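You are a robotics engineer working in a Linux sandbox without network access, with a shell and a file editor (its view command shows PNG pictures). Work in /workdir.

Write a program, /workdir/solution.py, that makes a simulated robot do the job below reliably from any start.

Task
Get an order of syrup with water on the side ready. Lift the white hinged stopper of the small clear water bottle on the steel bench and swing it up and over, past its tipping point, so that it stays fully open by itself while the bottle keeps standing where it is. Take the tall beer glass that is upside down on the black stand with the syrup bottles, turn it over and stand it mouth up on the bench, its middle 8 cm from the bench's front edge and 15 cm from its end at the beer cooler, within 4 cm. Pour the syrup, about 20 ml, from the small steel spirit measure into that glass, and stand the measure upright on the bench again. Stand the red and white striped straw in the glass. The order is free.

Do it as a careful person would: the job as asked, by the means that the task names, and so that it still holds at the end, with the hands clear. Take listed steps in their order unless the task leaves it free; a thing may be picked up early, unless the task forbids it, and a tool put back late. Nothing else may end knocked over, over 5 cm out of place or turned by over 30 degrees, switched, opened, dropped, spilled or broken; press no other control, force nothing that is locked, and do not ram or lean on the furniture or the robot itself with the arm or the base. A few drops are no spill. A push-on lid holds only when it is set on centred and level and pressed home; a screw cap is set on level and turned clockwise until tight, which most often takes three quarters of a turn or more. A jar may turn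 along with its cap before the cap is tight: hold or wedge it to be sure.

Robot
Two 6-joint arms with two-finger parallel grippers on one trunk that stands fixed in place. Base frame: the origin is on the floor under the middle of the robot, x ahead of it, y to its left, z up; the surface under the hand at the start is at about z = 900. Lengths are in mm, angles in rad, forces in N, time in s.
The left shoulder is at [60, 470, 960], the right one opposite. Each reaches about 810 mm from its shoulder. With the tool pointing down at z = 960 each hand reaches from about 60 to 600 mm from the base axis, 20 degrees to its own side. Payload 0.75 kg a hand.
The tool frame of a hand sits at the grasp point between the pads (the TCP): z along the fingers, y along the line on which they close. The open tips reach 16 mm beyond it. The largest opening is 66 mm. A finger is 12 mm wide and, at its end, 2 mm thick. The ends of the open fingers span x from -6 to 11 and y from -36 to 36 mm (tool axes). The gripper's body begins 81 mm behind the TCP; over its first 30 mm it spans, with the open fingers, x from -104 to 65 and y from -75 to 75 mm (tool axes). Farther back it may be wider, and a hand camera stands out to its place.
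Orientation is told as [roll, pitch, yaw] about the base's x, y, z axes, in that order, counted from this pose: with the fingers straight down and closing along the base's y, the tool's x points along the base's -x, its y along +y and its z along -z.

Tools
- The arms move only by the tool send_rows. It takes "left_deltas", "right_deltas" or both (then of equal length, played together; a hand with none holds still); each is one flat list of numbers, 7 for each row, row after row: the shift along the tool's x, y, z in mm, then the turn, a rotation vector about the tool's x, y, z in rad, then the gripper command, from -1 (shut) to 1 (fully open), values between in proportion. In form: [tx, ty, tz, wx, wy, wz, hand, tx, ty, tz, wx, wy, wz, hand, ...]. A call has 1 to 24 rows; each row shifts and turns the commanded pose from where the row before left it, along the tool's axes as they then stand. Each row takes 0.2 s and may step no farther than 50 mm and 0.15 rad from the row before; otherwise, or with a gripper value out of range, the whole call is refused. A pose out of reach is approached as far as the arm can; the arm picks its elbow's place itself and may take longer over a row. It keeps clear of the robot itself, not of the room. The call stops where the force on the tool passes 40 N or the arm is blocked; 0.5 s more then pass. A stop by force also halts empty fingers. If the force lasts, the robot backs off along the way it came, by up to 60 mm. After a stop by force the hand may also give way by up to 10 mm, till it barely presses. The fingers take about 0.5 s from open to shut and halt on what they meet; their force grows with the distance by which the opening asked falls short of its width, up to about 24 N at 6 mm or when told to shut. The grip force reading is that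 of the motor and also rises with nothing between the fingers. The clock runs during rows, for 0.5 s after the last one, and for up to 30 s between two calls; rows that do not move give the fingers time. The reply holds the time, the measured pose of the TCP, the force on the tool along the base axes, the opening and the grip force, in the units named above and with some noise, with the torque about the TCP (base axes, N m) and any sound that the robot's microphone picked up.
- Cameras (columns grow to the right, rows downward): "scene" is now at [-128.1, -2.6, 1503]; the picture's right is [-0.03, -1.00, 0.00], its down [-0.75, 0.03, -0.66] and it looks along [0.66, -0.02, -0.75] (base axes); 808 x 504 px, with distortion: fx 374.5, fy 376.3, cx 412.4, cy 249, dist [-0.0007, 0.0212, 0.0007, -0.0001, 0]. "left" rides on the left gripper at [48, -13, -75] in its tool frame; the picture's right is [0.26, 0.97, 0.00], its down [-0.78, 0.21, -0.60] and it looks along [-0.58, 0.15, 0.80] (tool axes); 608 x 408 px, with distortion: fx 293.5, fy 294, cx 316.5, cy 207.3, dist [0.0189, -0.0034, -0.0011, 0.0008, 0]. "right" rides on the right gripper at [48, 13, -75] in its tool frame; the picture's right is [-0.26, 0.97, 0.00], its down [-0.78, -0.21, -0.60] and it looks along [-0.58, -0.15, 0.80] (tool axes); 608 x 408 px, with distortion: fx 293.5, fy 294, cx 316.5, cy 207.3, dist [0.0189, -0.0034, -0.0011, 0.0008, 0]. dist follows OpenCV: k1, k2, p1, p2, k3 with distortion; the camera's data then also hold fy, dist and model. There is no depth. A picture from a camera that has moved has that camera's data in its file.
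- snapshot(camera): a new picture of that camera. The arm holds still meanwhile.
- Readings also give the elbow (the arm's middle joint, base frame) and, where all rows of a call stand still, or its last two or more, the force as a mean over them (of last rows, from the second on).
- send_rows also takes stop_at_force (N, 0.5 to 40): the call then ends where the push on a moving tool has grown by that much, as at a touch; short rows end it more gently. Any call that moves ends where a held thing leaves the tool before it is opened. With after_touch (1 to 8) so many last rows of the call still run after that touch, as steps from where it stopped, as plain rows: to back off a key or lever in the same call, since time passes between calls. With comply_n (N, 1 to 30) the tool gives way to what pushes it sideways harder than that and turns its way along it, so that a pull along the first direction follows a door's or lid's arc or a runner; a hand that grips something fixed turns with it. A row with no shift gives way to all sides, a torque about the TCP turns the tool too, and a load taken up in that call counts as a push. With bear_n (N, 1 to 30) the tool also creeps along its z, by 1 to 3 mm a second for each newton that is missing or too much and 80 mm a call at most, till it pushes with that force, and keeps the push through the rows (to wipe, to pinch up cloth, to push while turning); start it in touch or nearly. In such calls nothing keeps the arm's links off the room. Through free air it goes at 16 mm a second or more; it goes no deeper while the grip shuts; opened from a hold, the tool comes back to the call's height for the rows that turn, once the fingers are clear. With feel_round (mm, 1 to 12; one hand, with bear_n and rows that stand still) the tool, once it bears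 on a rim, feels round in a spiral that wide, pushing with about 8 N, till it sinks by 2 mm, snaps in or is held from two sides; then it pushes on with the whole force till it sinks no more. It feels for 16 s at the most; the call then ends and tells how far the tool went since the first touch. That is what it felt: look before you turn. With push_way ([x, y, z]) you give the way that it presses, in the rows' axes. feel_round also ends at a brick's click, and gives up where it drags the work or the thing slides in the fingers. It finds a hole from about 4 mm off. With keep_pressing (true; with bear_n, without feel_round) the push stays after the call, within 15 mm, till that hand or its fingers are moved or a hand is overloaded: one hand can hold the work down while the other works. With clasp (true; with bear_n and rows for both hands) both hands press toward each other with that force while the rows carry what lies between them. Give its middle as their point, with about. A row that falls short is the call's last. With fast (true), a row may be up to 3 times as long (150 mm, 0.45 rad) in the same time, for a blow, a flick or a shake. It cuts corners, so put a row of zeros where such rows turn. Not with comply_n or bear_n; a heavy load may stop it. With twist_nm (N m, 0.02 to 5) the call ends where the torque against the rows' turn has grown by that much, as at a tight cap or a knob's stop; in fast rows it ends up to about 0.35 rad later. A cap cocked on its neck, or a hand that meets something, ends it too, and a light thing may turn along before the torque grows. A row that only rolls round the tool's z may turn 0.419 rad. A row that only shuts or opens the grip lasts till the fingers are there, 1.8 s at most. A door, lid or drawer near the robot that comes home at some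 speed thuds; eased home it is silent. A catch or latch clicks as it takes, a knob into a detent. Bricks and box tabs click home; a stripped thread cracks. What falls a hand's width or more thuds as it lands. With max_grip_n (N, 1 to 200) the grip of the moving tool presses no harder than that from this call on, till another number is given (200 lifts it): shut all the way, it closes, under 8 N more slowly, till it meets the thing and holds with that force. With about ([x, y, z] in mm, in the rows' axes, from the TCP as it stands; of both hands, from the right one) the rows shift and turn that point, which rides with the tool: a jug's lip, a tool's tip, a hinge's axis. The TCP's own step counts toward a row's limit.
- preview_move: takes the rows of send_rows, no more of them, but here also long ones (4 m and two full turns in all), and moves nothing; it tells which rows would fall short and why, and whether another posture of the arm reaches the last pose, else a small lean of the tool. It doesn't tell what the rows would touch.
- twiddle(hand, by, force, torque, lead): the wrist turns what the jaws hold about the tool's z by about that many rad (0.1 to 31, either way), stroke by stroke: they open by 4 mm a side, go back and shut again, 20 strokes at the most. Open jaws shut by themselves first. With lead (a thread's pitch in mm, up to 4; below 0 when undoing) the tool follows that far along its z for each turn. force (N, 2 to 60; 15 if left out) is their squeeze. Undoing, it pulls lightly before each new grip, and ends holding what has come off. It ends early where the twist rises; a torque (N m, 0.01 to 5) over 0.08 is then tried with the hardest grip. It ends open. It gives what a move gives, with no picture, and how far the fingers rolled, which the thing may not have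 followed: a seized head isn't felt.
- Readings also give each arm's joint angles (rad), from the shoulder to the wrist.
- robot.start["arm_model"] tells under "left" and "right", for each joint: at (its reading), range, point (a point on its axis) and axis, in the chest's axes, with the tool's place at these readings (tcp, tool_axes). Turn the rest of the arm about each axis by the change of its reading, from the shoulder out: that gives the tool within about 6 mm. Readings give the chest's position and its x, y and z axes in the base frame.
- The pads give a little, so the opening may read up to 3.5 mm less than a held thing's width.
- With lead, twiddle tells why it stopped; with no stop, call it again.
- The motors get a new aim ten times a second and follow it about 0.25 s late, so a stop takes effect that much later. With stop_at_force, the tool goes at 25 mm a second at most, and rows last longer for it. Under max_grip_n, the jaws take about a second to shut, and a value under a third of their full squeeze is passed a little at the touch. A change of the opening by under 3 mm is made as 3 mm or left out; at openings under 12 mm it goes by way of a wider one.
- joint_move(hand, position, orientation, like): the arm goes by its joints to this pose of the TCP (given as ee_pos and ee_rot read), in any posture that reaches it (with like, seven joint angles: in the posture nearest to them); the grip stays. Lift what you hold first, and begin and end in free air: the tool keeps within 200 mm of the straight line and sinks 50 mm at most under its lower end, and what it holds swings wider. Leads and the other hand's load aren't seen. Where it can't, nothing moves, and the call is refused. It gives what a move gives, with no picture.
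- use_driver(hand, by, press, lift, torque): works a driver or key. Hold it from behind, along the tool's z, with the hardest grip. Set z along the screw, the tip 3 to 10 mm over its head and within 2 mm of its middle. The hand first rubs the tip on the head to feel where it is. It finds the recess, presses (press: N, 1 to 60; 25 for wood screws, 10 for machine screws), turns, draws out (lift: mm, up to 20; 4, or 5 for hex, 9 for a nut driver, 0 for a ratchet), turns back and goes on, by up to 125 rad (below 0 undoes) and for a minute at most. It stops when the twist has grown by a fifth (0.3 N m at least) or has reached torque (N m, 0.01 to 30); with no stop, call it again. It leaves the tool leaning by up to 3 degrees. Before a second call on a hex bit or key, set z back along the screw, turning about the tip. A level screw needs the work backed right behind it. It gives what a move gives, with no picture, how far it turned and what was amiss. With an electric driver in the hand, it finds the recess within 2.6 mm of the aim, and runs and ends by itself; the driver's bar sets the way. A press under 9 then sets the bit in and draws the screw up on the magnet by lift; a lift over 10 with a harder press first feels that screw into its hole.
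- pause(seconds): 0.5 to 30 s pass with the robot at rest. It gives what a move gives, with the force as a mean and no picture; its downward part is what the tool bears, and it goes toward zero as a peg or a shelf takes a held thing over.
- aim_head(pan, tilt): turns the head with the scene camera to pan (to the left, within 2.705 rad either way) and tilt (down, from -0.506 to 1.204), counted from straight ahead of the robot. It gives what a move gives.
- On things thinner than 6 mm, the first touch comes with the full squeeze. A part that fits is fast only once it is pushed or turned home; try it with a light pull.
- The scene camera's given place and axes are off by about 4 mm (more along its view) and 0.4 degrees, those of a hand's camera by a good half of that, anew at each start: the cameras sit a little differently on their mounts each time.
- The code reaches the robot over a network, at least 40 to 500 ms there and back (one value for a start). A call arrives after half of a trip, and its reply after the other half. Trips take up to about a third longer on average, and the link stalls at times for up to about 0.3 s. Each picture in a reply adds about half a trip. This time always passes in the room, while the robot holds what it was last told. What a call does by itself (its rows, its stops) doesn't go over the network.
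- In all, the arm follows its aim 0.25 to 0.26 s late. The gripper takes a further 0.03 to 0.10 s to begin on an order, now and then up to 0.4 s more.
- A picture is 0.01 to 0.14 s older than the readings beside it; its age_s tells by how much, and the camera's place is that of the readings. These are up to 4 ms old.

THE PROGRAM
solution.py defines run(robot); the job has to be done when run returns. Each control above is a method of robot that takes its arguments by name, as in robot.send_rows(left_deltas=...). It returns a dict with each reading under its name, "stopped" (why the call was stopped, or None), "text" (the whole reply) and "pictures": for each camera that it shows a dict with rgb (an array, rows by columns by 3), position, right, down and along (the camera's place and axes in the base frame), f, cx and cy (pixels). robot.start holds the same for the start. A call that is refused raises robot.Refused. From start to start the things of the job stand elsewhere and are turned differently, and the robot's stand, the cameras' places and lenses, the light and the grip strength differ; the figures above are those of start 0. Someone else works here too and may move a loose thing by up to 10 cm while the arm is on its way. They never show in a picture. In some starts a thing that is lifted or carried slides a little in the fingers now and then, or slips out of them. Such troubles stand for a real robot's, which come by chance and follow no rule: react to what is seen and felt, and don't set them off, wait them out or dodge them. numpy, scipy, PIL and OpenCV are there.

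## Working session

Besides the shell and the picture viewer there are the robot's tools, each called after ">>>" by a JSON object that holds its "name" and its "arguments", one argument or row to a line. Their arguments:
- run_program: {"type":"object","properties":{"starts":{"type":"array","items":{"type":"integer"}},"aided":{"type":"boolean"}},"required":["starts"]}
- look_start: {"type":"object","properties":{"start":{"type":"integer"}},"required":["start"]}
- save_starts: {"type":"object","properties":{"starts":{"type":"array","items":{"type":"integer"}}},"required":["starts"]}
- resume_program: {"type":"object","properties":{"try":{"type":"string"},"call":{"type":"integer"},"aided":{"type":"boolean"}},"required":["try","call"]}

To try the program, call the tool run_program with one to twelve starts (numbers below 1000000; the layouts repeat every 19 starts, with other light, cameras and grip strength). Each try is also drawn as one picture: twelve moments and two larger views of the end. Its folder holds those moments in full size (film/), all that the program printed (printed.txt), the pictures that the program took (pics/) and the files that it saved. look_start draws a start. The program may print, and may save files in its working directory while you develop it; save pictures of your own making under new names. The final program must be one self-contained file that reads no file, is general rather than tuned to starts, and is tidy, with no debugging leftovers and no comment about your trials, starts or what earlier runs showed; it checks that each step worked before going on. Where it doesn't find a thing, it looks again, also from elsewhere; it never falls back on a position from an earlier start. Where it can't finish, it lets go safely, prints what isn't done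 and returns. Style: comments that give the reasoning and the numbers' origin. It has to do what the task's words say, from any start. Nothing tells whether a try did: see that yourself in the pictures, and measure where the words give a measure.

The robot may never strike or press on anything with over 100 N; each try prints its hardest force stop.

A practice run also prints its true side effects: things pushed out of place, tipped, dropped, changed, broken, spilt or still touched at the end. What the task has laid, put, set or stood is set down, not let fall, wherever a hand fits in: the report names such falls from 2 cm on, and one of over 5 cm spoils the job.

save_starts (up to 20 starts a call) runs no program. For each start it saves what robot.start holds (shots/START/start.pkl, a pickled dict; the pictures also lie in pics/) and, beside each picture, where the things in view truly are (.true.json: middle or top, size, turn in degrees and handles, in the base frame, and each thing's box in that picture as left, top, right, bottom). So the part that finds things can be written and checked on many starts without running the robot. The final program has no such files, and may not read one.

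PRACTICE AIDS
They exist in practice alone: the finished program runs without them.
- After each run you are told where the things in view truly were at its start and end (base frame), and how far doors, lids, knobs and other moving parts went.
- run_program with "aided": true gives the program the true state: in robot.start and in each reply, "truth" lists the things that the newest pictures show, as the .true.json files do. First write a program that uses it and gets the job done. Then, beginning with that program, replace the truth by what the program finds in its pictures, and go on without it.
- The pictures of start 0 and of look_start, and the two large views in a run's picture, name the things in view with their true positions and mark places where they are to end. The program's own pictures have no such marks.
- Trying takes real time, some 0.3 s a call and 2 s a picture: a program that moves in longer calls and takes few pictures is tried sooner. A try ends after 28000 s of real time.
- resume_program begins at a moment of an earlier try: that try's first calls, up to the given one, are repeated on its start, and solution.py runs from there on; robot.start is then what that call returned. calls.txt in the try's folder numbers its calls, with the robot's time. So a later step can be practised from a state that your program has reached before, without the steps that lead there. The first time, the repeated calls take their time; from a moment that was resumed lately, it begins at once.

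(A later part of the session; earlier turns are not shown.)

```bash
cd /workdir; sed -n 520,1010p solution.py
```

```text
            return view.told_place + view.told_axes @ values[:3], view.told_axes @ turn(values[3:6])
        arm, own = self.arms[view.name], self.share(view.name, values)
        tcp, tool = arm.chain(view.joints + own[:6], own[:15])[:2]
        return tcp + tool @ (arm.mount_place + arm.mount_axes @ own[15:18]), tool @ arm.mount_axes @ turn(own[18:])

    def correct(self, view):
        view.place, view.axes = self.camera(view, self.values)
        return view

    def _compare(self, view, grid, reference, search, half=16):
        """For patches of 5 cm, their likeness to the scene picture at each shift."""
        # Beyond three camera heights the bench is seen at too flat an angle.
        texture, seen = scratches(view, grid, 3.2 * (view.place[2] - TOP), self.corner)
        points, likeness, edge = [], [], half + search
        for i in range(edge, grid.shape[0] - edge, half):
            for j in range(edge, grid.shape[1] - edge, half):
                if reference[i, j] != 0 and seen[i - half:i + half + 1, j - half:j + half + 1].mean() > 0.6:
                    points.append(grid[i, j])
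                    likeness.append(cv2.matchTemplate(
                        reference[i - edge:i + edge + 1, j - edge:j + edge + 1],
                        texture[i - half:i + half + 1, j - half:j + half + 1], cv2.TM_CCOEFF_NORMED))
        return np.array(points), np.array(likeness)

    def _guesses(self, view, grid, reference, search=40):
        """Turns of the hand to try: none, then those up to 8 degrees that most patches agree on.

        They are about the wrist, since its joints have the largest offsets.
        """
        yield view.place, view.axes
        points, likeness = self._compare(view, grid, reference, search)
        if len(points) < 12:
            return
        likeness = np.maximum(maximum_filter(likeness, (1, 5, 5)), 0) ** 2
        pick = np.linspace(0, len(points) - 1, min(len(points), 120)).astype(int)
        steps = np.radians(np.arange(-8.4, 8.5, 0.7))
        spins = Rotation.from_rotvec(np.stack(np.meshgrid(steps, steps, steps), -1).reshape(-1, 3)).as_matrix()
        wrist = self.arms[view.name].chain(view.joints)[2][4]

        def shifts(some):  # how far each of these turns moves each patch over the bench
            rays = (points[pick] - view.place) @ some.transpose(0, 2, 1)
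            return at_height((wrist + some @ (view.place - wrist))[:, None], rays, TOP) - points[pick]

        def agreement(some):
            cells = np.rint(shifts(some)[..., :2] / CELL).astype(int) + search
            inside = ((cells >= 0) & (cells <= 2 * search)).all(-1)
            cells = np.clip(cells, 0, 2 * search)
            return (likeness[pick, cells[..., 0], cells[..., 1]] * inside).sum(1)

        votes = in_batches(agreement, spins)
        for _ in range(8):
            best = spins[votes.argmax()]
            yield wrist + best @ (view.place - wrist), best @ view.axes
            tried = shifts(best[None])
            apart = in_batches(lambda some: np.median(np.linalg.norm(shifts(some) - tried, axis=-1), axis=1), spins)
            votes[apart < 9] = 0

    def _peaks(self, view, grid, reference, search):
        """Rays of the view, the scene picture's points that they match, and each match's weights."""
        rays, targets, weights = [], [], []
        patches = list(zip(*self._compare(view, grid, reference, search)))
        for point, likeness in patches:
            i, j = np.unravel_index(likeness.argmax(), likeness.shape)
            if likeness[i, j] < 0.4 or min(i, j) == 0 or max(i, j) == 2 * search:
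                continue
            m = likeness[i - 1:i + 2, j - 1:j + 2]
            mixed = (m[0, 2] + m[2, 0] - m[0, 0] - m[2, 2]) / 4
            bend = np.array([[2 * m[1, 1] - m[0, 1] - m[2, 1], mixed], [mixed, 2 * m[1, 1] - m[1, 0] - m[1, 2]]])
            sharpness, directions = np.linalg.eigh(bend)  # a lone scratch tells nothing along itself
            if sharpness[0] > 0.005:
                fine = np.clip(np.linalg.solve(bend, [m[2, 1] - m[0, 1], m[1, 2] - m[1, 0]]) / 2, -1, 1)
                rays.append(view.axes.T @ (point - view.place))
                targets.append(point + np.r_[(np.array([i, j]) - search + fine) * CELL, 0])
                weights.append((directions * np.sqrt(sharpness / 0.15)).T * m[1, 1])
        return np.array(rays), np.array(targets), np.array(weights), len(patches)

    @staticmethod
    def _misses(place, axes, rays, targets, weights):
        return np.einsum("pij,pj->pi", weights, (at_height(place, rays @ axes.T, TOP) - targets)[:, :2])

    def _match(self, view, guess, grid, reference):
        """The matches that agree on one pose of the camera, starting from a guess; None if too few do."""
        moved = copy.copy(view)
        moved.place, moved.axes = guess
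        for search in (8, 8, 6, 3):
            rays, targets, weights, patches = self._peaks(moved, grid, reference, search)
            if len(rays) < 12:
                return None
            fit = least_squares(  # matches are good to 0.4 mm; the camera's place is known to 15
                lambda v: np.r_[self._misses(moved.place + v[3:], turn(v[:3]) @ moved.axes, rays, targets,
                                             weights).ravel() / 0.4, (moved.place + v[3:] - view.place) / 15],
                np.zeros(6), loss="cauchy", x_scale=[0.01] * 3 + [3.0] * 3, max_nfev=30)
            moved.place, moved.axes = moved.place + fit.x[3:], turn(fit.x[:3]) @ moved.axes
        good = np.linalg.norm(self._misses(moved.place, moved.axes, rays, targets, weights), axis=1) < 0.8
        # At the right pose an eighth of all patches agree even in a grainy picture, and mostly a third.
        if good.sum() < max(20, 0.11 * patches, 0.6 * len(good)):
            return None
        return view, rays[good], (targets[good] - self.scene.place) @ self.scene.axes, weights[good]

    def add(self, view):
        """Takes a hand's picture into the calibration, if it shows enough of the bench."""
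        x, y = self.corner[:2]
        grid = level_grid(x - 80, x + 560, y - 1150, y + 80, CELL)
        reference = scratches(self.scene, grid, 1300, self.corner)[0]
        for guess in self._guesses(self.correct(view), grid, reference):
            match = self._match(view, guess, grid, reference)
            if match:
                self.matches.append(match)
                self._adjust()
                return True
        return False

    def count(self, name):
        return sum(view.name == name for view, *_ in self.matches)

    def _adjust(self):
        def residuals(values):
            place, axes = self.camera(self.scene, values)
            parts = [values / self.SPREAD]
            for view, rays, scene_rays, weights in self.matches:
                targets = at_height(place, scene_rays @ axes.T, TOP)
                misses = self._misses(*self.camera(view, values), rays, targets, weights).ravel()
                # A picture's matches share their errors, so it counts as 20 of them at most.
                # The soft limit at 1 mm keeps a falsely matched picture from winning.
                parts.append(misses / (1 + misses ** 2) ** 0.25 / 0.4 / np.sqrt(max(1, len(rays) / 20)))
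            return np.concatenate(parts)

        self.values = least_squares(residuals, self.values, x_scale=self.SPREAD, max_nfev=15, ftol=1e-4).x
        self.correct(self.scene)
        for name, arm in self.arms.items():
            arm.errors = self.share(name, self.values)[:15].copy()


# --- Finding things ------------------------------------------------------------------------

def strong_peaks(values):
    return np.flatnonzero((values >= 0.4 * values.max()) & (values == maximum_filter(values, 15)))


def find_corner(scene):
    """The bench's front corner at the cooler, from its two edges as seen from above."""
    grid = level_grid(120, 800, -500, 560, 1.0)
    xs, ys = grid[:, 0, 0], grid[0, :, 1]
    grey = cv2.GaussianBlur(scene.sample(scene.grey, grid), (0, 0), 1.5)
    # Coming from the right, the end is the first long step from light steel to dark. Medians
    # along an edge ignore whatever stands on it or crosses it.
    step = np.median(-np.gradient(grey, axis=1)[(xs > 380) & (xs < 650)], axis=0) * (ys > 50)
    end = strong_peaks(step)[0]
    # The front edge gleams. The drawers' edges below it run the same way, but seem nearer.
    profile = np.median(grey[:, max(0, end - 420):end - 10], axis=1)
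    ridge = (2 * profile - np.roll(profile, 6) - np.roll(profile, -6)) * ((xs > 130) & (xs < 520))
    front = strong_peaks(ridge)[-1]
    if step[end] < 0.02 or ridge[front] < 0.06:
        return None
    return np.array([xs[front], ys[end], TOP])


def edge_field(view, blur):
    """For each pixel, cosine and sine of twice its edge's direction, times the edge's clarity.

    Glass and steel look lighter or darker than what is behind them, so only the direction counts.
    """
    if blur not in view.fields:
        gy, gx = np.gradient(cv2.GaussianBlur(view.grey, (0, 0), 0.8))
        power = gx * gx + gy * gy
        # The median is the picture's grain; an edge of a few times that counts nearly in full.
        power += 4 * np.median(power[view.free > 0]) + 1e-5
        field = cv2.GaussianBlur(np.dstack([gx * gx - gy * gy, 2 * gx * gy]) / power[..., None], (0, 0), blur)
        view.fields[blur] = np.dstack([field * view.free[..., None], view.free]).astype(np.float32)
    return view.fields[blur]


def edge_support(view, points, tangents, blur):
    """How well edges run along the tangents at these points (-1 to 1), and whether they are in view."""
    uv = view.pixels(points)
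    du, dv = np.moveaxis(view.pixels(points + tangents) - uv, -1, 0)
    uv = uv.astype(np.float32)
    cosine, sine, seen = np.moveaxis(cv2.remap(edge_field(view, blur), uv[..., 0], uv[..., 1], cv2.INTER_LINEAR), -1, 0)
    return (cosine * (dv * dv - du * du) - sine * 2 * du * dv) / (du * du + dv * dv + 1e-9), seen


def best_place(score, places):
    """Of places 3 mm apart on a level, the best by score(places, rough), refined to 0.4 mm."""
    rough, found = in_batches(lambda some: score(some, True), places), []
    for _ in range(4):
        best = places[rough.argmax()]
        rough[np.linalg.norm(places - best, axis=1) < 9] = -1
        for cell in (1.5, 0.4):
            near = best + level_grid(-3 * cell, 3.1 * cell, -3 * cell, 3.1 * cell, cell, 0.0).reshape(-1, 3)
            fine = score(near, False)
            best = near[fine.argmax()]
        found.append((best, fine.max()))
    return max(found, key=lambda pair: pair[1])


def climb(score, start, steps):
    """The values near start with the highest score, and that score."""
    simplex = np.vstack([start, start + np.diag(steps)])
    fit = minimize(lambda values: -score(values), start, method="Nelder-Mead",
                   options={"initial_simplex": simplex, "xatol": 0.05, "fatol": 1e-3})
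    return fit.x, -fit.fun


class Round:
    """A round thing: its profile and the rings that show on it, both as (height, radius).

    Fine rings show only from close by. The fingers come with an opening, and take it at the
    height grip, with that point of its axis at seat in tool axes; they then stop within gaps.
    """

    def __init__(self, name, profile, opening, grip, seat, gaps, rings=(), fine_rings=()):
        self.name, self.opening, self.grip, self.seat, self.gaps = name, opening, grip, np.array(seat), gaps
        self.rings, self.fine_rings = rings, fine_rings
        self.heights, self.radii = np.array(profile, float).T
        self.height = self.heights[-1]

    def radius(self, height):
        return np.interp(height, self.heights, self.radii)

    def grasp(self, foot, axis, tool):
        return foot + self.grip * axis - tool @ self.seat, tool

    def outline(self, feet, axis, eye, step, close):
        """Points and tangents of the outline for each of the feet, and which of them can be seen."""
        sight = eye - feet
        rise = sight @ axis
        toward = sight - rise[:, None] * axis
        distance = np.linalg.norm(toward, axis=1)[:, None]
        toward = toward / distance
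        aside = cross(axis, toward)

        def outward(angles):
            return np.cos(angles)[..., None] * toward[:, None] + np.sin(angles)[..., None] * aside[:, None]

        h = np.arange(self.heights[0] + step / 2, self.height, step)
        r, slope = self.radius(h), (self.radius(h + 1) - self.radius(h - 1)) / 2
        cosine = (r + slope * (rise[:, None] - h)) / distance  # where the line of sight grazes the wall
        parts = []
        for side in (-1, 1):
            out = outward(side * np.arccos(np.clip(cosine, -1, 1)))
            parts.append((h[:, None] * axis + r[:, None] * out, axis + slope[:, None] * out, np.abs(cosine) < 0.9))
        for height, radius in self.rings + self.fine_rings * close:
            # From close by, reflections streak the walls lengthwise, so the rings count for more.
            count = int((220 if close else 5 * radius) / step)
            angles = np.linspace(-np.pi, np.pi, count, endpoint=False) + 0 * distance
            out = outward(angles)
            whole = rise > height if height else rise < 0  # from behind, only its near half shows
            whole &= (height, radius) in self.rings
            parts.append((height * axis + radius * out, cross(axis, out), whole[:, None] | (np.abs(angles) < 1.6)))
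        points, tangents, shown = (np.concatenate(part, 1) for part in zip(*parts))
        return feet[:, None] + points, tangents, shown

    def scores(self, views, feet, axis, blur, step=3.0, close=False):
        """The mean edge support of the outline over the views, for each of the feet."""
        def score(some):
            total = count = 0
            for view in views:
                points, tangents, shown = self.outline(some, axis, view.place, step, close)
                support, seen = edge_support(view, points, tangents, blur)
                total += (support * shown).sum(1) / shown.sum(1)
                count += (seen * shown).sum(1) / shown.sum(1)
            return total / np.maximum(count, 0.6 * min(len(views), 4))  # a glimpse of a part isn't a sighting

        return in_batches(score, feet)

    def find(self, views, feet, axis=UP):
        return best_place(lambda some, rough: self.scores(views, some, axis, *((1.2, 7.0) if rough else (0.7,))), feet)

    def refine(self, view, foot, axis):
        """The foot within 10 of this one, in all three directions, that fits a close picture best.

        A hand's camera sits fast on the hand, so this is true to the fingers in any posture. Its
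        height is known to some 3 mm, and a larger change of that has to be earned.
        """
        known_z = foot[2]
        sight = unit(foot + self.height / 2 * axis - view.place)
        aside = unit(cross(sight, axis))
        frame = np.array([1.5 * sight, aside, cross(sight, aside)])  # depth shows least
        for blur, cell, count in ((2.0, 1.25, 17), (1.0, 0.5, 7)):
            feet = foot + (np.indices((count,) * 3).reshape(3, -1).T - count // 2) * cell @ frame
            scores = self.scores([view], feet, axis, blur, close=True) - 0.001 * (feet[:, 2] - known_z) ** 2
            foot = feet[scores.argmax()]
        return foot, scores.max()

    def spot(self, view, foot, axis):
        """The foot in a close picture: near this one, unless a place within 110 fits clearly better."""
        feet = around(foot, 110)
        rough, fits = self.scores([view], feet, axis, 2.5, 5.0, close=True), [self.refine(view, foot, axis)]
        for _ in range(3):
            rough[np.linalg.norm(feet - fits[-1][0], axis=1) < 15] = -1
            fits.append(self.refine(view, feet[rough.argmax()], axis))
        return max(fits, key=lambda fit: fit[1] + 0.03 * (fit is fits[0]))[0]

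    def in_hand(self, view, foot, axis, tool):
        """Its foot and axis near these, from a picture by the hand that holds it.

        Between flat pads it can shift along the tool's x and z and turn about its y. Small shifts
        and turns together look much alike, so each of the first 30 mm or degrees has to earn 0.003.
        """
        def placed(shifts, angle):
            now = turn(np.radians(angle) * tool[:, 1]) @ axis
            return foot + self.grip * (axis - now) + shifts @ tool.T, now

        def merits(shifts, angle, blur):
            return (self.scores([view], *placed(shifts, angle), blur, close=True)
                    - 0.003 * np.minimum(np.linalg.norm(shifts, axis=1) + abs(angle), 30))

        grid = np.array([(x, 0, z) for x in np.arange(-self.grip, self.grip, 1.2) for z in range(-14, 15, 2)])
        rough = [(found.max(), *grid[found.argmax()], angle)
                 for angle in np.arange(-39, 40, 3.0) for found in [merits(grid, angle, 2.0)]]
        fits = [climb(lambda v: merits(v[None, :3], v[3], 1.0)[0] - 0.02 * v[1] ** 2, start[1:], [0.5, 0.5, 1.5, 2])
                for start in sorted(rough)[-5:]]
        best = max(fits, key=lambda fit: fit[1])[0]
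        return placed(best[:3], best[3])

    def load(self, foot, axis):
        """Points on the thing, as balls, from its foot and axis in tool axes."""
        heights = np.linspace(0, self.height, int(self.height / 20) + 1)
        out = unit(cross(axis, EY))
        return np.array([[*(foot + h * axis + self.radius(h) * (turn(axis * angle) @ out)), 0]
                         for h in heights for angle in np.arange(8) * np.pi / 4])


# Sizes are measured in close pictures. The glass is held where it is slim and straight, near its
# centre of mass, with little to spare on the way in, because the cooler is right beside it. Its
# rings are the foot, the floor and the mouth. The measure is held by its waist. The straw's foot
# is its far end; it is held 20 from the other, and will stand out of the glass by 50.
GLASS_FLOOR = 12.0
GLASS = Round("glass", [(0, 25.3), (15, 24.3), (35, 23.3), (55, 23.7), (73, 25.3), (88, 26.8), (105, 28.4),
                        (120, 29.5), (140, 29), (158, 27.5)], opening=60.0, grip=64.0, seat=(0, 0, 4), gaps=(41, 55),
              rings=((0, 24), (GLASS_FLOOR, 22.6), (158, 27.5)))
MEASURE = Round("measure", [(0, 18.8), (36.5, 8.6), (88, 21.5)], opening=54.0, grip=36.5, seat=(2.5, 0, -1),
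                gaps=(14, 34), rings=((0, 18.8), (88, 21.4)), fine_rings=((36.2, 8.7), (85.2, 20.7)))
STRAW = Round("straw", [(0, 3), (197, 3)], opening=30.0, grip=177.0, seat=(3, 0, 13), gaps=(2, 8))


# The swing stopper, measured in close pictures: the hinge's height over the bench, and the
# distances from the hinge of the dome's centre and of the red seal.
HINGE_HEIGHT, DOME, SEAL, DOME_RADIUS = 209.0, 42.0, 39.3, 13.0
# One half of the shut stopper's wire, from the hinge: toward where it swings, aside, and up.
WIRE = np.array([(0, 20, 33), (0, 22, 0), (14, 18, -14), (30, 0, -24)], float)


def dome_scores(views, hinges, axes):
    """How well a white dome on a red seal shows in the direction of axes from the hinges."""
    angles = np.radians(np.arange(-90, 91, 15))[:, None]
    total = count = 0
    for view in views:
        centres = (hinges + DOME * axes)[:, None]
        sight = unit(centres - view.place)
        aside = unit(cross(sight, axes[:, None]))
        out = np.cos(angles) * cross(aside, sight) + np.sin(angles) * aside
        edge, seen = edge_support(view, centres + DOME_RADIUS * out, cross(sight, out), 0.7)
        lighter = view.sample(view.grey, centres + 10.5 * out) - view.sample(view.grey, centres + 15.5 * out)
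        near_side = np.cos(angles) * cross(aside, axes[:, None]) + np.sin(angles) * aside
        red = view.sample(redness(view), (hinges + SEAL * axes)[:, None] + 13.7 * near_side)
        total += ((edge + np.tanh(lighter / 0.3) + 2 * np.tanh(red / 0.25)) * seen).mean(1) / 4
        count += seen.mean(1)
    return total / np.maximum(count, 0.6 * min(len(views), 4))


def find_hinge(views, places, axis=UP):
    """The hinge among these places, for a stopper that points along axis, and the match's score."""
    return best_place(lambda hinges, _: dome_scores(views, hinges, axis + 0 * hinges), places)


def find_swing(views, hinge):
    """The level direction in which the stopper swings: its wire's lever points that way."""
    shares = np.linspace(0.1, 0.9, 9)[:, None, None]
    points = (WIRE[:-1] + shares * np.diff(WIRE, axis=0)).reshape(-1, 3)
    tangents = np.tile(unit(np.diff(WIRE, axis=0)), (9, 1))
    yaws, scores = np.arange(0, 360, 2.0), 0
    for side in (-1, 1):
        frames = np.array([[heading(yaw), side * heading(yaw + 90), UP] for yaw in yaws])
        for view in views:
            scores += edge_support(view, hinge + points @ frames, tangents @ frames, 1.0)[0].mean(1)
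    return heading(yaws[uniform_filter1d(scores, 5, mode="wrap").argmax()])


def swung(swing, angle):
    """The turn of the stopper at an opening angle in degrees."""
    return turn(cross(UP, swing) * np.radians(angle))


def find_opening(views, hinge, swing):
    """The stopper's opening angle, its hinge and the match's score. The bottle may have crept a little."""
    angles = np.arange(-10, 140, 2.0)
    axes = np.array([swung(swing, angle) @ UP for angle in angles])
    hinges = hinge + level_grid(-9, 10, -6, 7, 1.5, 0.0).reshape(-1, 3)
    # Near the shut position a shift looks like a turn, so the smaller shift is preferred.
    scores = np.array([dome_scores(views, place + 0 * axes, axes) - 0.003 * np.linalg.norm(place - hinge)
                       for place in hinges])
    i, j = np.unravel_index(scores.argmax(), scores.shape)
    return angles[j], hinges[i], scores[i, j]


def find_stopper(views, places, hinge, swing, opening):
    """The same for a bottle that may have been moved to any of these places, shut or as open as before."""
    found = [(angle, *find_hinge(views, places, swung(swing, angle) @ UP)) for angle in {0.0, opening}]
    unmoved = find_opening(views, hinge, swing)
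    if unmoved[0] >= 30:  # short of that, its wire pulls it shut
        found.append(unmoved)
    return max(found, key=lambda match: match[2] + 0.05 * (match is unmoved))


def redness(view):
    """Red and blue beyond green, as a share of the picture's brightness. Warm light doesn't count."""
    if "red" not in view.fields:
        rgb, free = cv2.GaussianBlur(view.rgb.astype(np.float32) + 1, (0, 0), 0.6), view.free > 0
        rgb /= np.median(rgb[free] / rgb[free][:, 1:2], axis=0)  # the colour cast
        view.fields["red"] = rgb @ np.float32([1, -2, 1]) / np.percentile(rgb[free][:, 1], 70).astype(np.float32)
    return view.fields["red"]


def pinkness(ridge, red):
    """From 0 to 1. The stripes blur to a ridge of 0.05 (in glare) to 0.3; plain red has 0.8 and more."""
    return np.clip(np.tanh(ridge / 0.06), 0, 1) * np.clip(4 - 5 * red, 0, 1)


def straw_scores(views, middles, ways):
    """How much of each of these straight straws shows as a thin pink line (0 to 1)."""
    points = middles[:, None] + np.arange(-97.5, 98, 3)[:, None] * ways[:, None]
    total = count = 0
    for view in views:
        aside = unit(cross(middles - view.place, ways))[:, None]
        # Three steps along are one stripe; three steps across are the straw's width.
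        red = [uniform_filter1d(view.sample(redness(view), points + k * aside), 3) for k in (-8, -2, 0, 2, 8)]
        seen, middle = view.sample(view.free, points), sum(red[1:4]) / 3
        total += pinkness(middle - np.maximum(red[0], red[4]), middle) * seen
        count += seen
    # A stretch that no picture shows counts a little against a guess.
    return (total / np.maximum(count, 1)).mean(1) / (0.3 + 0.7 * (count > 0).mean(1))


def fit_straw(views, place, starts, steps):
    """Refines the best of the starts; place turns a list of such values into middles and ways."""
    starts = np.array(starts, float)
    first = starts[in_batches(lambda some: straw_scores(views, *place(some)), starts).argmax()]
    best, score = climb(lambda values: straw_scores(views, *place(values[None]))[0], first, steps)
    middles, ways = place(best[None])
    return middles[0], ways[0], score


def find_lying_straw(views, corner):
    """The middle and direction of the straw on the bench (it may overhang), and the match's score."""
    grid = level_grid(corner[0] - 100, corner[0] + 390, corner[1] - 900, corner[1] + 40, 2.0, TOP + STRAW.radii[0])
    pink = 0
    for view in views:
        red = cv2.GaussianBlur(view.sample(redness(view), grid), (0, 0), 1.0)
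        ridge = red - cv2.morphologyEx(red, cv2.MORPH_OPEN, np.ones((9, 9)))  # what is under 18 mm wide
        pink += (pinkness(ridge, red) - 0.1) * view.sample(view.free, grid)  # bare bench counts less than hidden
    starts = []  # for each direction, the best place for a line of the straw's length: 99 cells of 2 mm
    for yaw in np.arange(0, 180, 1.5):
        reach = np.rint(49 * heading(yaw)[1::-1]).astype(int)
        line = cv2.line(np.zeros((99, 99), np.float32), (49 - reach).tolist(), (49 + reach).tolist(), 1.0)
        match = cv2.filter2D(pink, -1, line, borderType=cv2.BORDER_CONSTANT)[50:-50, 50:-50]
        starts.append([*grid[50:-50, 50:-50][np.unravel_index(match.argmax(), match.shape)][:2], yaw])

    def place(values):
        middles = np.clip(values[:, :2], [corner[0], -np.inf], [np.inf, corner[1]])  # or it would have fallen
        return np.c_[middles, np.full(len(values), TOP + STRAW.radii[0])], np.array([heading(y) for y in values[:, 2]])

    return fit_straw(views, place, starts, [3, 3, 1])


def find_standing_straw(views, glass):
    """The middle and direction of a straw that stands in the glass, and the match's score."""
    def place(values):  # where it meets the floor and where it passes the mouth, both inside the wall
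        feet, tops = (v / np.maximum(1, np.linalg.norm(v, axis=1, keepdims=True) / reach)
                      for v, reach in ((values[:, :2], 21), (values[:, 2:], 26)))
        ways = unit(np.c_[tops - feet, np.full(len(values), GLASS.height - GLASS_FLOOR)])
        return glass + np.c_[feet, np.full(len(values), GLASS_FLOOR)] + STRAW.height / 2 * ways, ways

    feet = [(0, 0)] + [radius * heading(yaw)[:2] for radius in (10, 19) for yaw in range(0, 360, 30)]
    starts = [(*foot, *23 * heading(yaw)[:2]) for foot in feet for yaw in range(0, 360, 10)]
    return fit_straw(views, place, starts, [3] * 4)


def find_held_straw(views, foot, axis, tool):
    """The foot and axis near these of a straw between the pads, and the match's score."""
    def place(values):  # its slide along and across itself, and its turn about the tool's y
        axes = np.array([turn(np.radians(angle) * tool[:, 1]) @ axis for angle in values[:, 2]])
        grips = foot + STRAW.grip * axis + values[:, :1] * axes + values[:, 1:2] * cross(tool[:, 1], axes)
        return grips - (STRAW.grip - STRAW.height / 2) * axes, axes

    starts = list(product((-15, 0, 15), range(-12, 13, 3), range(-45, 46)))
    middle, axis, score = fit_straw(views, place, starts, [5, 2, 1])
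    return middle - STRAW.height / 2 * axis, axis, score


def syrup_shade(view, glass):
    """How much darker the bottom of the glass is than the bench around it, on a log scale."""
```

```bash
cd /workdir; sed -n 1010,1470p solution.py
```

```text
    """How much darker the bottom of the glass is than the bench around it, on a log scale."""
    ring = np.array([heading(yaw) for yaw in range(0, 360, 10)])
    pool = glass + (GLASS_FLOOR + 8) * UP + np.arange(3, 16, 3)[:, None, None] * ring
    return np.median(view.sample(view.grey, glass + 40 * ring[None])) - np.median(view.sample(view.grey, pool))


# --- Keeping clear -------------------------------------------------------------------------

# Space that the arms stay out of, measured in pictures from the bench's front corner at the
# cooler: boxes as (x range, y range, z range), and round things as (x, y, radius, height).
BOXES = {
    "bench": ((0, 720), (-1500, 0), (-900, 0)),
    "stand": ((228, 720), (82, 580), (-900, 0)),
    "hoses": ((-60, 230), (130, 580), (-900, -36)),
    "cooler": ((237, 720), (197, 580), (0, 900)),
    "drip tray": ((82, 255), (220, 490), (20, 78)),
    "taps": ((110, 255), (255, 480), (300, 600)),
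    "syrup bottles": ((360, 720), (100, 185), (0, 322)),
    "card reader": ((280, 480), (-150, -55), (0, 62)),
    "back row": ((400, 720), (-1500, -60), (0, 260)),
    "utensils": ((255, 400), (-1500, -480), (0, 35)),
}
POSTS = {
    "syrup bottle": (356, 141, 39, 322),
    "tumbler on the tray": (136, 311, 45, 175),
    "first tumbler": (330, -220, 43, 100),
    "second tumbler": (330, -320, 43, 100),
    "third tumbler": (330, -420, 43, 100),
}
TRUNK = ((-400, 170), (-700, 700), (0, 840))  # the robot's platform, in the base frame


class Room:
    """Boxes, upright cylinders and the lying straw; the arms keep clear of them and of each other."""

    def __init__(self, corner, arms):
        self.arms, self.posts, self.straw = arms, {}, None
        self.boxes = {name: np.array(box, float) + corner[:, None] for name, box in BOXES.items()}
        self.boxes["trunk"] = np.array(TRUNK, float)
        for name, (x, y, radius, height) in POSTS.items():
            self.put(name, corner + [x, y, 0], radius, height)

    def put(self, name, place, radius, top, bottom=0.0):
        self.posts[name] = place[:2], radius, TOP + bottom, TOP + top

    def having(self, *post):
        """The room as it would be with a round thing there."""
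        room = copy.copy(self)
        room.posts = dict(self.posts)
        room.put(*post)
        return room

    def gaps(self, arm, path, gap, skip=(), **options):
        """Each obstacle's least distance from the arm and its load along a path of joints."""
        balls = np.vstack([arm.balls(joints, gap, **options) for joints in path])
        centres, radii, gaps = balls[:, :3], balls[:, 3], {}
        skip = (*skip, arm.thing.name) if arm.thing else skip
        for name, box in self.boxes.items():
            if name not in skip:
                gaps[name] = outside(np.maximum(box[:, 0] - centres, centres - box[:, 1]), radii)
        for name, (place, radius, bottom, top) in self.posts.items():
            if name not in skip:
                across = np.linalg.norm(centres[:, :2] - place, axis=1) - radius
                gaps[name] = outside(np.c_[across, np.maximum(bottom - centres[:, 2], centres[:, 2] - top)], radii)
        if self.straw and "straw" not in skip:  # 10 in radius, or it would pass between the balls
            middle, way = self.straw
            nearest = middle + np.clip((centres - middle) @ way, -STRAW.height / 2, STRAW.height / 2)[:, None] * way
            gaps["straw"] = float(np.min(np.linalg.norm(centres - nearest, axis=1) - radii)) - 10
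        for other in self.arms.values():
            if other is not arm and "other arm" not in skip:
                hull = other.hull()
                gaps["other arm"] = float(np.min(cdist(centres, hull[:, :3]) - hull[:, 3] - radii[:, None]))
        return gaps

    def clearance(self, *arguments, **options):
        return min(self.gaps(*arguments, **options).values())

    def _is_free(self, arm, start, goal, needs):
        count = int(np.max(np.abs(goal - start) / [0.04, 0.04, 0.05, 0.1, 0.08, 0.15])) + 2
        path = start + (goal - start) * np.linspace(0, 1, count)[:, None]
        return all(gap >= needs[name] for first in range(min(4, count))
                   for name, gap in self.gaps(arm, path[first::4], arm.gap).items())

    def travel(self, arm, goal):
        """Takes the arm to these joints, by way of one or two other postures if it has to."""
        start, dice, ways = arm.joints, np.random.default_rng(0), [[goal]]
        for spread in np.linspace(0.1, 1.0, 400):
            detour = np.array([0, -0.5, -0.3, 0, 0, 0]) * spread  # back and up is where the room is free
            shares = [[0.5], [0.0], [1.0], [0.0, 1.0], [0.2, 0.8]][dice.integers(5)]
            ways.append([start + (goal - start) * share + detour
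                         + spread * dice.normal(0, [0.3, 0.3, 0.4, 0.5, 0.5, 0.4]) for share in shares] + [goal])
        ends = self.gaps(arm, [start, goal], arm.gap)
        # 30 mm covers the arm's trailing at speed; less has to do where the way's ends have less.
        for most in (30.0, 12.0):
            needs = {name: min(most, gap - 0.15 * abs(gap) - 1) for name, gap in ends.items()}
            for way in ways:
                if arm.slack(way) > 0.005 and all(abs(joints[0]) < 2 for joints in way) and all(
                        self._is_free(arm, a, b, needs) for a, b in zip([start] + way, way)):
                    for joints in way:
                        arm.swing(joints)
                    return
        raise Trouble(f"the {arm.side} arm has no clear way")

    def rate(self, arm, poses, gap, skip=(), near=None, **options):
        """How well the arm passes straight through poses, and its joints on the way.

        The merit is the clearance in mm, up to 30, less something for a nearly straight wrist and
        for a joint that has no range left for corrections. Without near, both bends are tried.
        """
        dense = poses[:1]
        for start, goal in zip(poses, poses[1:]):
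            dense += between(start, goal, np.linspace(0, 1, int(span(start, goal, 20, 0.2)) + 2)[1:])
        best = -np.inf, None
        for first in arm.postures(*poses[0]) if near is None else [near]:
            path = arm.track(dense, first)
            if path:
                bends = np.array(path)[:, 4]
                merit = min(30.0, self.clearance(arm, path, gap, skip, **options))
                merit -= 40 * max(0.0, 0.4 - np.abs(bends).min()) + 2 * (bends[0] < 0)
                merit -= 150 * max(0.0, 0.12 - arm.slack(path))
                best = max(best, (merit, path), key=lambda pair: pair[0])
        return best


def outside(excess, radii):
    """The least signed distance of balls from a shape, given their excess along its axes."""
    return float(np.min(np.linalg.norm(np.maximum(excess, 0), axis=1) + np.minimum(excess.max(1), 0) - radii))


class Eyes:
    """Takes pictures, places their cameras and marks what the robot itself hides in them."""

    def __init__(self, robot, arms):
        self.robot, self.arms, self.calibration = robot, arms, None

    def take(self, name):
        view = View(name, self.robot.snapshot(camera=name)["pictures"][name])
        if name != "scene":
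            # The arm may have crept since its last reading; the picture's own data are newer.
            arm, tool = self.arms[name], view.told_axes @ self.arms[name].mount_axes.T
            view.joints = arm.ideal.solve(view.told_place - tool @ arm.mount_place, tool, arm.reading)
            if view.joints is not None:
                arm.reading = view.joints
            view.joints = arm.reading
        if self.calibration:
            self.calibration.correct(view)
        # To a hand's camera the other arm is mostly behind what it looks at, so it isn't marked.
        for arm in self.arms.values() if name == "scene" else [self.arms[name]]:
            tcp, tool, joints, _ = arm.chain(arm.joints)
            for side in (-1, 1):
                view.hide(tcp + finger_points(arm.gap, side) @ tool.T)
            if name == "scene":
                view.hide(tcp + HAND_POINTS @ tool.T)
                cube = block_points([(-40, 40)] * 3)  # the links are up to 80 thick
                for a, b in zip([joints[1], joints[2], joints[4]], [joints[2], joints[4], tcp - 140 * tool[:, 2]]):
                    view.hide(np.vstack([a + cube, b + cube]))
        return view


# --- The job -------------------------------------------------------------------------------

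# Poses for calibrating, as (place from the bench's corner, yaw, down, roll): they all show the
# bare front of the bench, and between them every joint swings by a radian or so.
SURVEY = {
    "left": [((-80, -20, 210), -70, 40, -75), ((130, -30, 260), -100, 40, -105), ((100, -110, 200), -100, 40, -15),
             ((0, -150, 220), -50, 75, 60), ((-10, -120, 230), -20, 80, 0), ((-70, -180, 230), -40, 20, 165)],
    "right": [((20, -730, 170), 40, 30, -135), ((130, -560, 260), 100, 20, 105), ((60, -520, 200), 30, 85, 0),
              ((-20, -460, 220), -20, 50, 0), ((-60, -420, 170), 40, 40, -75)],
}
# Where an idle hand waits: clear of the work, with its camera overlooking it.
LOOKOUT = {"left": ((60, -10, 280), -70, 68, 0), "right": ((-5, -460, 245), 68, 48, 0)}
# Further places to look down on while something doesn't show.
SEARCH = [("left", (130, -130, 60)), ("right", (110, -400, 40)), ("left", (220, -220, 60))]
BOTTLE = ("bottle", "neck", "stopper")
# Scores from which a match counts as a sighting: between what the things score and their look-alikes.
SIGHTED = {"stopper": 0.42, "measure": 0.3, "glass": 0.27, "straw": 0.4}
MOVED = 14.0  # a thing that is this far from where it was expected has been moved; less is corrected


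def pick_best(options, need, what):
    """Of options that begin with their merit, the best without it."""
    merit, *rest = max(options, key=lambda option: option[0], default=(-np.inf,))
    if merit < need:
        raise Trouble(f"there is no clear way to {what}")
    return rest


class Job:
    """The arms, the cameras and the room, and what is known of the things."""

    def __init__(self, robot):
        self.robot = robot
        self.arms = {side: Arm(robot, side) for side in ("left", "right")}
        self.left, self.right = self.arms["left"], self.arms["right"]
        self.eyes = Eyes(robot, self.arms)
        self.corner = self.room = None
        self.hinge, self.swing, self.opening = None, None, 0.0  # the stopper; its opening is in degrees
        self.measure = self.glass = self.straw = None  # the feet of the first two; the straw's middle and direction
        self.glass_taken = self.glass_up = self.poured = self.syrup_in = self.straw_in = False
        self.unseen = set(SIGHTED)
        self.straw_tries = Counter()  # by hand and grip

    def survey(self):
        """Finds the bench, and calibrates the arms and the cameras on it."""
        for pan, tilt in ((0.1, 0.8), (0.0, 0.9), (0.2, 0.7)):
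            self.robot.aim_head(pan=pan, tilt=tilt)
            views = self.look("scene")
            self.corner = find_corner(views[0])
            if self.corner is not None:
                break
        else:
            raise Trouble("the bench's corner doesn't show")
        self.map_room(views, 15)  # a margin for what isn't calibrated yet
        self.eyes.calibration = calibration = Calibration(self.arms, views[0], self.corner)
        for side, arm in self.arms.items():
            arm.jump(arm.joints)
            for shift in ((0, 0, 0), (-20, -25, -15)):
                for place, *angles in SURVEY[side]:
                    postures = [j for j in arm.postures(self.corner + place + shift, aim(*angles)) if j[4] > 0.3]
                    if postures and self.room.clearance(arm, postures[:1], FULL_GAP) > 10:
                        self.room.travel(arm, postures[0])
                        views += self.look(side)
                        calibration.add(views[-1])
                if calibration.count(side) >= 4:
                    break
            else:
                raise Trouble(f"the {side} hand's pictures don't match the bench")
        corner = find_corner(views[0])
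        self.corner = self.corner if corner is None else corner
        self.map_room([calibration.correct(view) for view in views], 0)
        for view in views:  # the calibration keeps these pictures, but not for their edges, 10 MB each
            view.fields.clear()

    def map_room(self, views, margin):
        """Enters the likeliest places of the tall things as obstacles; they are confirmed before use."""
        self.room = Room(self.corner, self.arms)
        self.hinge = find_hinge(views, self.bench_places(HINGE_HEIGHT))[0]
        self.swing = find_swing(views, self.hinge)
        self.measure = MEASURE.find(views, self.bench_places())[0]
        self.glass = GLASS.find(views[:1], self.stand_places(), -UP)[0]
        self.mark(margin)

    def mark(self, margin=0):
        """Enters the loose things in the room. The bottle's sizes are measured in pictures."""
        self.room.put("bottle", self.hinge, 35 + margin, 165)
        self.room.put("neck", self.hinge, 24 + margin, 266)
        dome = self.hinge + DOME * swung(self.swing, self.opening) @ UP
        self.room.put("stopper", dome, 20, dome[2] - TOP + 20, dome[2] - TOP - 20)
        self.room.put("measure", self.measure, 21 + margin, MEASURE.height)
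        self.room.put("glass", self.glass, *((45, 215) if self.straw_in else (30 + margin, GLASS.height)))
        self.room.straw = self.straw

    def bench_places(self, height=0.0):
        """The part of the bench that the arms can reach."""
        return self.corner + level_grid(10, 380, -650, -10, 3.0, height).reshape(-1, 3)

    def stand_places(self):
        """The free part of the black stand, at the height of the upturned glass's foot."""
        return self.corner + level_grid(229, 340, 82, 190, 3.0, GLASS.height).reshape(-1, 3)

    def glass_places(self):
        """Where the glass can stand: not in the bottle, which looks like it, nor among the tumblers."""
        places = self.bench_places()
        from_bottle = np.linalg.norm((places - self.hinge)[:, :2], axis=1)
        return places[(places[:, 0] < self.corner[0] + 260) & (from_bottle > 55)]

    def look(self, *cameras):
        return [self.eyes.take(name) for name in cameras]

    def reach(self, arm, place, tool):
        """Takes the hand to a pose in free air."""
        merit, path = self.room.rate(arm, [(place, tool)], arm.gap)
        if merit < 3:
            raise Trouble(f"the {arm.side} arm can't get to {np.round(place)}")
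        if np.abs(path[0] - arm.joints).max() > 0.05:
            self.room.travel(arm, path[0])

    def point_camera(self, arm, target, distance, yaws, tilts):
        """Brings a hand's camera to look at a place. Tilts are pairs of down and roll."""
        options = []
        for rank, yaw in enumerate(yaws):
            for down, roll in tilts:
                tool = aim(yaw, down, roll)
                # The picture is clear of the fingers 18 degrees off their direction.
                place = target - tool @ (arm.mount_place + distance * unit(np.array([-0.33, 0.0, 1.0])))
                merit, path = self.room.rate(arm, [(place, tool)], arm.gap)
                if path:
                    options.append((merit - 2 * rank - np.abs(path[0] - arm.joints).max(), path[0]))
        self.room.travel(arm, *pick_best(options, 5, f"look at {np.round(target)}"))

    def park(self):
        for arm in (self.left, self.right, self.left):  # one may be in the other's way at first
            with suppress(Trouble):
                place, *angles = LOOKOUT[arm.side]
                self.reach(arm, self.corner + place, aim(*angles))

    def inspect(self):
        """Finds out how everything stands, with the hands clear of it."""
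        self.park()
        views = self.look("scene", "left", "right")
        self.locate(views)
        for side, place in SEARCH:
            if self.unseen:
                arm, target = self.arms[side], self.corner + place
                with suppress(Trouble):
                    self.point_camera(arm, target, 260, yaw_of(target - arm.model_points[1]) + np.array([0, 25, -25]),
                                      [(75, 0), (40, 180)])
                    views += self.look(side)
                    self.locate(views)
                self.park()

    def locate(self, views):
        """Finds the things in these pictures. One that doesn't show keeps its place as an obstacle."""
        self.unseen = set()

        def sighted(name, score):
            if score < SIGHTED[name]:
                self.unseen.add(name)
            return name not in self.unseen

        hinges = self.bench_places(HINGE_HEIGHT)
        opening, hinge, score = find_stopper(views, hinges, self.hinge, self.swing, self.opening)
        if sighted("stopper", score):
            if opening == 0 and np.linalg.norm(hinge - self.hinge) > MOVED:
                self.swing = find_swing(views, hinge)
            self.opening, self.hinge = opening, hinge
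        foot, score = MEASURE.find(views, self.bench_places())
        if sighted("measure", score):
            self.measure = foot
        if self.glass_taken:
            foot, score = GLASS.find(views, self.glass_places())
            self.glass_up = sighted("glass", score)
            self.glass = foot if self.glass_up else self.glass
        self.syrup_in = self.glass_up and syrup_shade(views[0], self.glass) > 0.4  # bare glass has about 0
        self.straw_in = self.glass_up and find_standing_straw(views, self.glass)[2] >= SIGHTED["straw"]
        middle, way, score = find_lying_straw(views, self.corner)
        self.straw = (middle, way) if not self.straw_in and sighted("straw", score) else None
        self.mark()

    def check_bottle(self, views):
        """Someone may have moved it by up to 10 cm while the arms were on their way."""
        hinge, score = find_hinge(views, around(self.hinge, 120), swung(self.swing, self.opening) @ UP)
        if score < SIGHTED["stopper"] or np.linalg.norm(hinge - self.hinge) > MOVED:
            raise Trouble("the bottle isn't where it was")
        self.hinge = hinge

    def check_glass(self, views):
        """A hand hides part of the glass now, so another place within 110 has to fit clearly better to count."""
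        places = self.glass_places()
        foot, score = GLASS.find(views, places[np.linalg.norm(places - self.glass, axis=1) < 110])
        if np.linalg.norm(foot - self.glass) > 8 and score > GLASS.find(views, around(self.glass, 3))[1] + 0.04:
            raise Trouble("the glass isn't where it was")

    def regard(self, arm, slack=4):
        """Sees how the held thing lies in the fingers; tells whether it has slid by over slack mm or degrees."""
        view, = self.look(arm.side)
        foot, axis = arm.foot, arm.axis
        arm.hold(arm.thing, *arm.thing.in_hand(view, *arm.held(), arm.pose()[1]))
        return max(np.linalg.norm(arm.foot - foot), angle_between(arm.axis, axis)) > slack


def pick_up(job, arm, thing, foot, axis, tool):
    """Takes a standing thing from where the hand waits before it, and lifts it a little."""
    arm.set_gap(thing.opening)
    arm.go(*back(thing.grasp(foot, axis, tool), 55), speed=50)
    seen = thing.spot(job.look(arm.side)[0], foot, axis)
    if np.linalg.norm(seen - foot) > MOVED:
        raise Trouble(f"the {thing.name} isn't where it was")
    grasp = thing.grasp(seen, axis, tool)
    arm.line(*back(grasp, 25), 35)
    arm.go(*grasp, speed=25, within=2.5)
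    arm.take(thing, seen, axis)
    arm.line(*raised(arm.pose(), 25), 40)


def withdrawn(pose):
    """Where the open fingers are clear of what they held; never downward, where the robot's platform is."""
    place, tool = back(pose, 70)
    return np.r_[place[:2], max(place[2], pose[0][2] + 10)], tool


def standing_ways(job, arm, place, yaw, drop, lean):
    """Ways to hold the thing so high over this place, as (merit, poses to pass, the last pose)."""
    room, now, tool = job.room, arm.pose(), level(yaw, arm.axis, lean)
    pose = place + drop * UP - tool @ arm.foot, tool
    for height in (30, 180):  # between the other things, or over the glass
        over = raised(pose, height)
        way = [raised(now, max(0.0, over[0][2] - now[0][2])), over, raised(pose, 30)]
        merit, path = room.rate(arm, [now, *way, pose], arm.gap, ("bench",), arm.joints)
        if merit > 0 and room.gaps(arm, path[-1:], FULL_GAP, load=NO_LOAD)["bench"] > 4:
            leaving = room.rate(arm, [pose, withdrawn(pose)], FULL_GAP, ("bench",), path[-1], load=NO_LOAD)[0]
            yield min(merit, leaving) - height / 90 - angle_between(now[1][:, 1], tool[:, 1]) / 30, way, pose


def plan_standing(job, arm, places, yaws):
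    """The way to stand the held thing at one of the places, the earlier the better.

    If it has slid so far that the hand would meet the bench first, it has to lean a little, which
    raises the wrist, or even to drop the last bit.
    """
    options = [(-np.inf,)]
    for drop, lean in ((0, 0), (2, -7), (10, -7), (18, -7), (30, -7)):
        for rank, place in enumerate(places):
            options += [(merit - rank / 2, way, pose, drop)
                        for yaw in yaws for merit, way, pose in standing_ways(job, arm, place, yaw, drop, lean)]
            best = max(option[0] for option in options)
            if best >= 14:
                break
        if best >= -2:
            break
    return pick_best(options, -2, f"stand the {arm.thing.name} on the bench")


def put_down(job, arm, places, yaws):
    """Stands the held thing on the bench and draws the hand back; returns where it stands."""
    job.regard(arm)
    for tries_left in range(4, -1, -1):
        way, last, drop = plan_standing(job, arm, places, yaws)
        for pose in way:
            if np.linalg.norm(pose[0] - arm.pose()[0]) > 8:
                arm.line(*pose, 80)
        if job.regard(arm) and tries_left:
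            continue
        felt = arm.touch_down(*last, 20)
        job.regard(arm)
        foot, axis = arm.held()
        # It would topple from 20 degrees on; the foot's height shows no better than to 10.
        if felt and angle_between(axis, UP) < 10 and foot[2] < TOP + drop + 10 or not tries_left:
            break
        arm.line(*raised(arm.pose(), 30), 40)
    arm.release()
    arm.line(*withdrawn(arm.pose()), 60)
    return np.r_[foot[:2], TOP]


# --- The stopper ---------------------------------------------------------------------------

FULLY_OPEN = 125.0  # degrees; there it rests against the neck


def pushing_pose(job, angle, slant):
    """The shut right fingers lie across the back of the dome, which is at this opening angle.

    They come along the hinge from the right, or slanted from the front where the reach is short.
    The TCP is 19 behind the dome's axis (13 for the dome, 6 for the finger) and at its height,
    and the tips reach 10 past its middle.
    """
    frame, tool = swung(job.swing, angle), aim(yaw_of(job.swing) - 90 - slant, 0, 180)
    return job.hinge + frame @ (51 * UP - 19 * job.swing - 6 * tool[:, 2]), frame @ tool


def holding_pose(job, slant):
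    """The left fingers hold the neck 22 under the hinge, clear of the stopper's first 70 degrees."""
    tool = aim(yaw_of(job.swing) + 90 + slant, 5)
    return job.hinge - 22 * UP - 3 * tool[:, 2], tool


def open_stopper(job):
    """The wire's snap takes 5 N, which would tip the bottle, so the left hand holds it till then."""
    left, right, room = job.left, job.right, job.room
    first, shut = job.opening - 25, job.opening < 45
```

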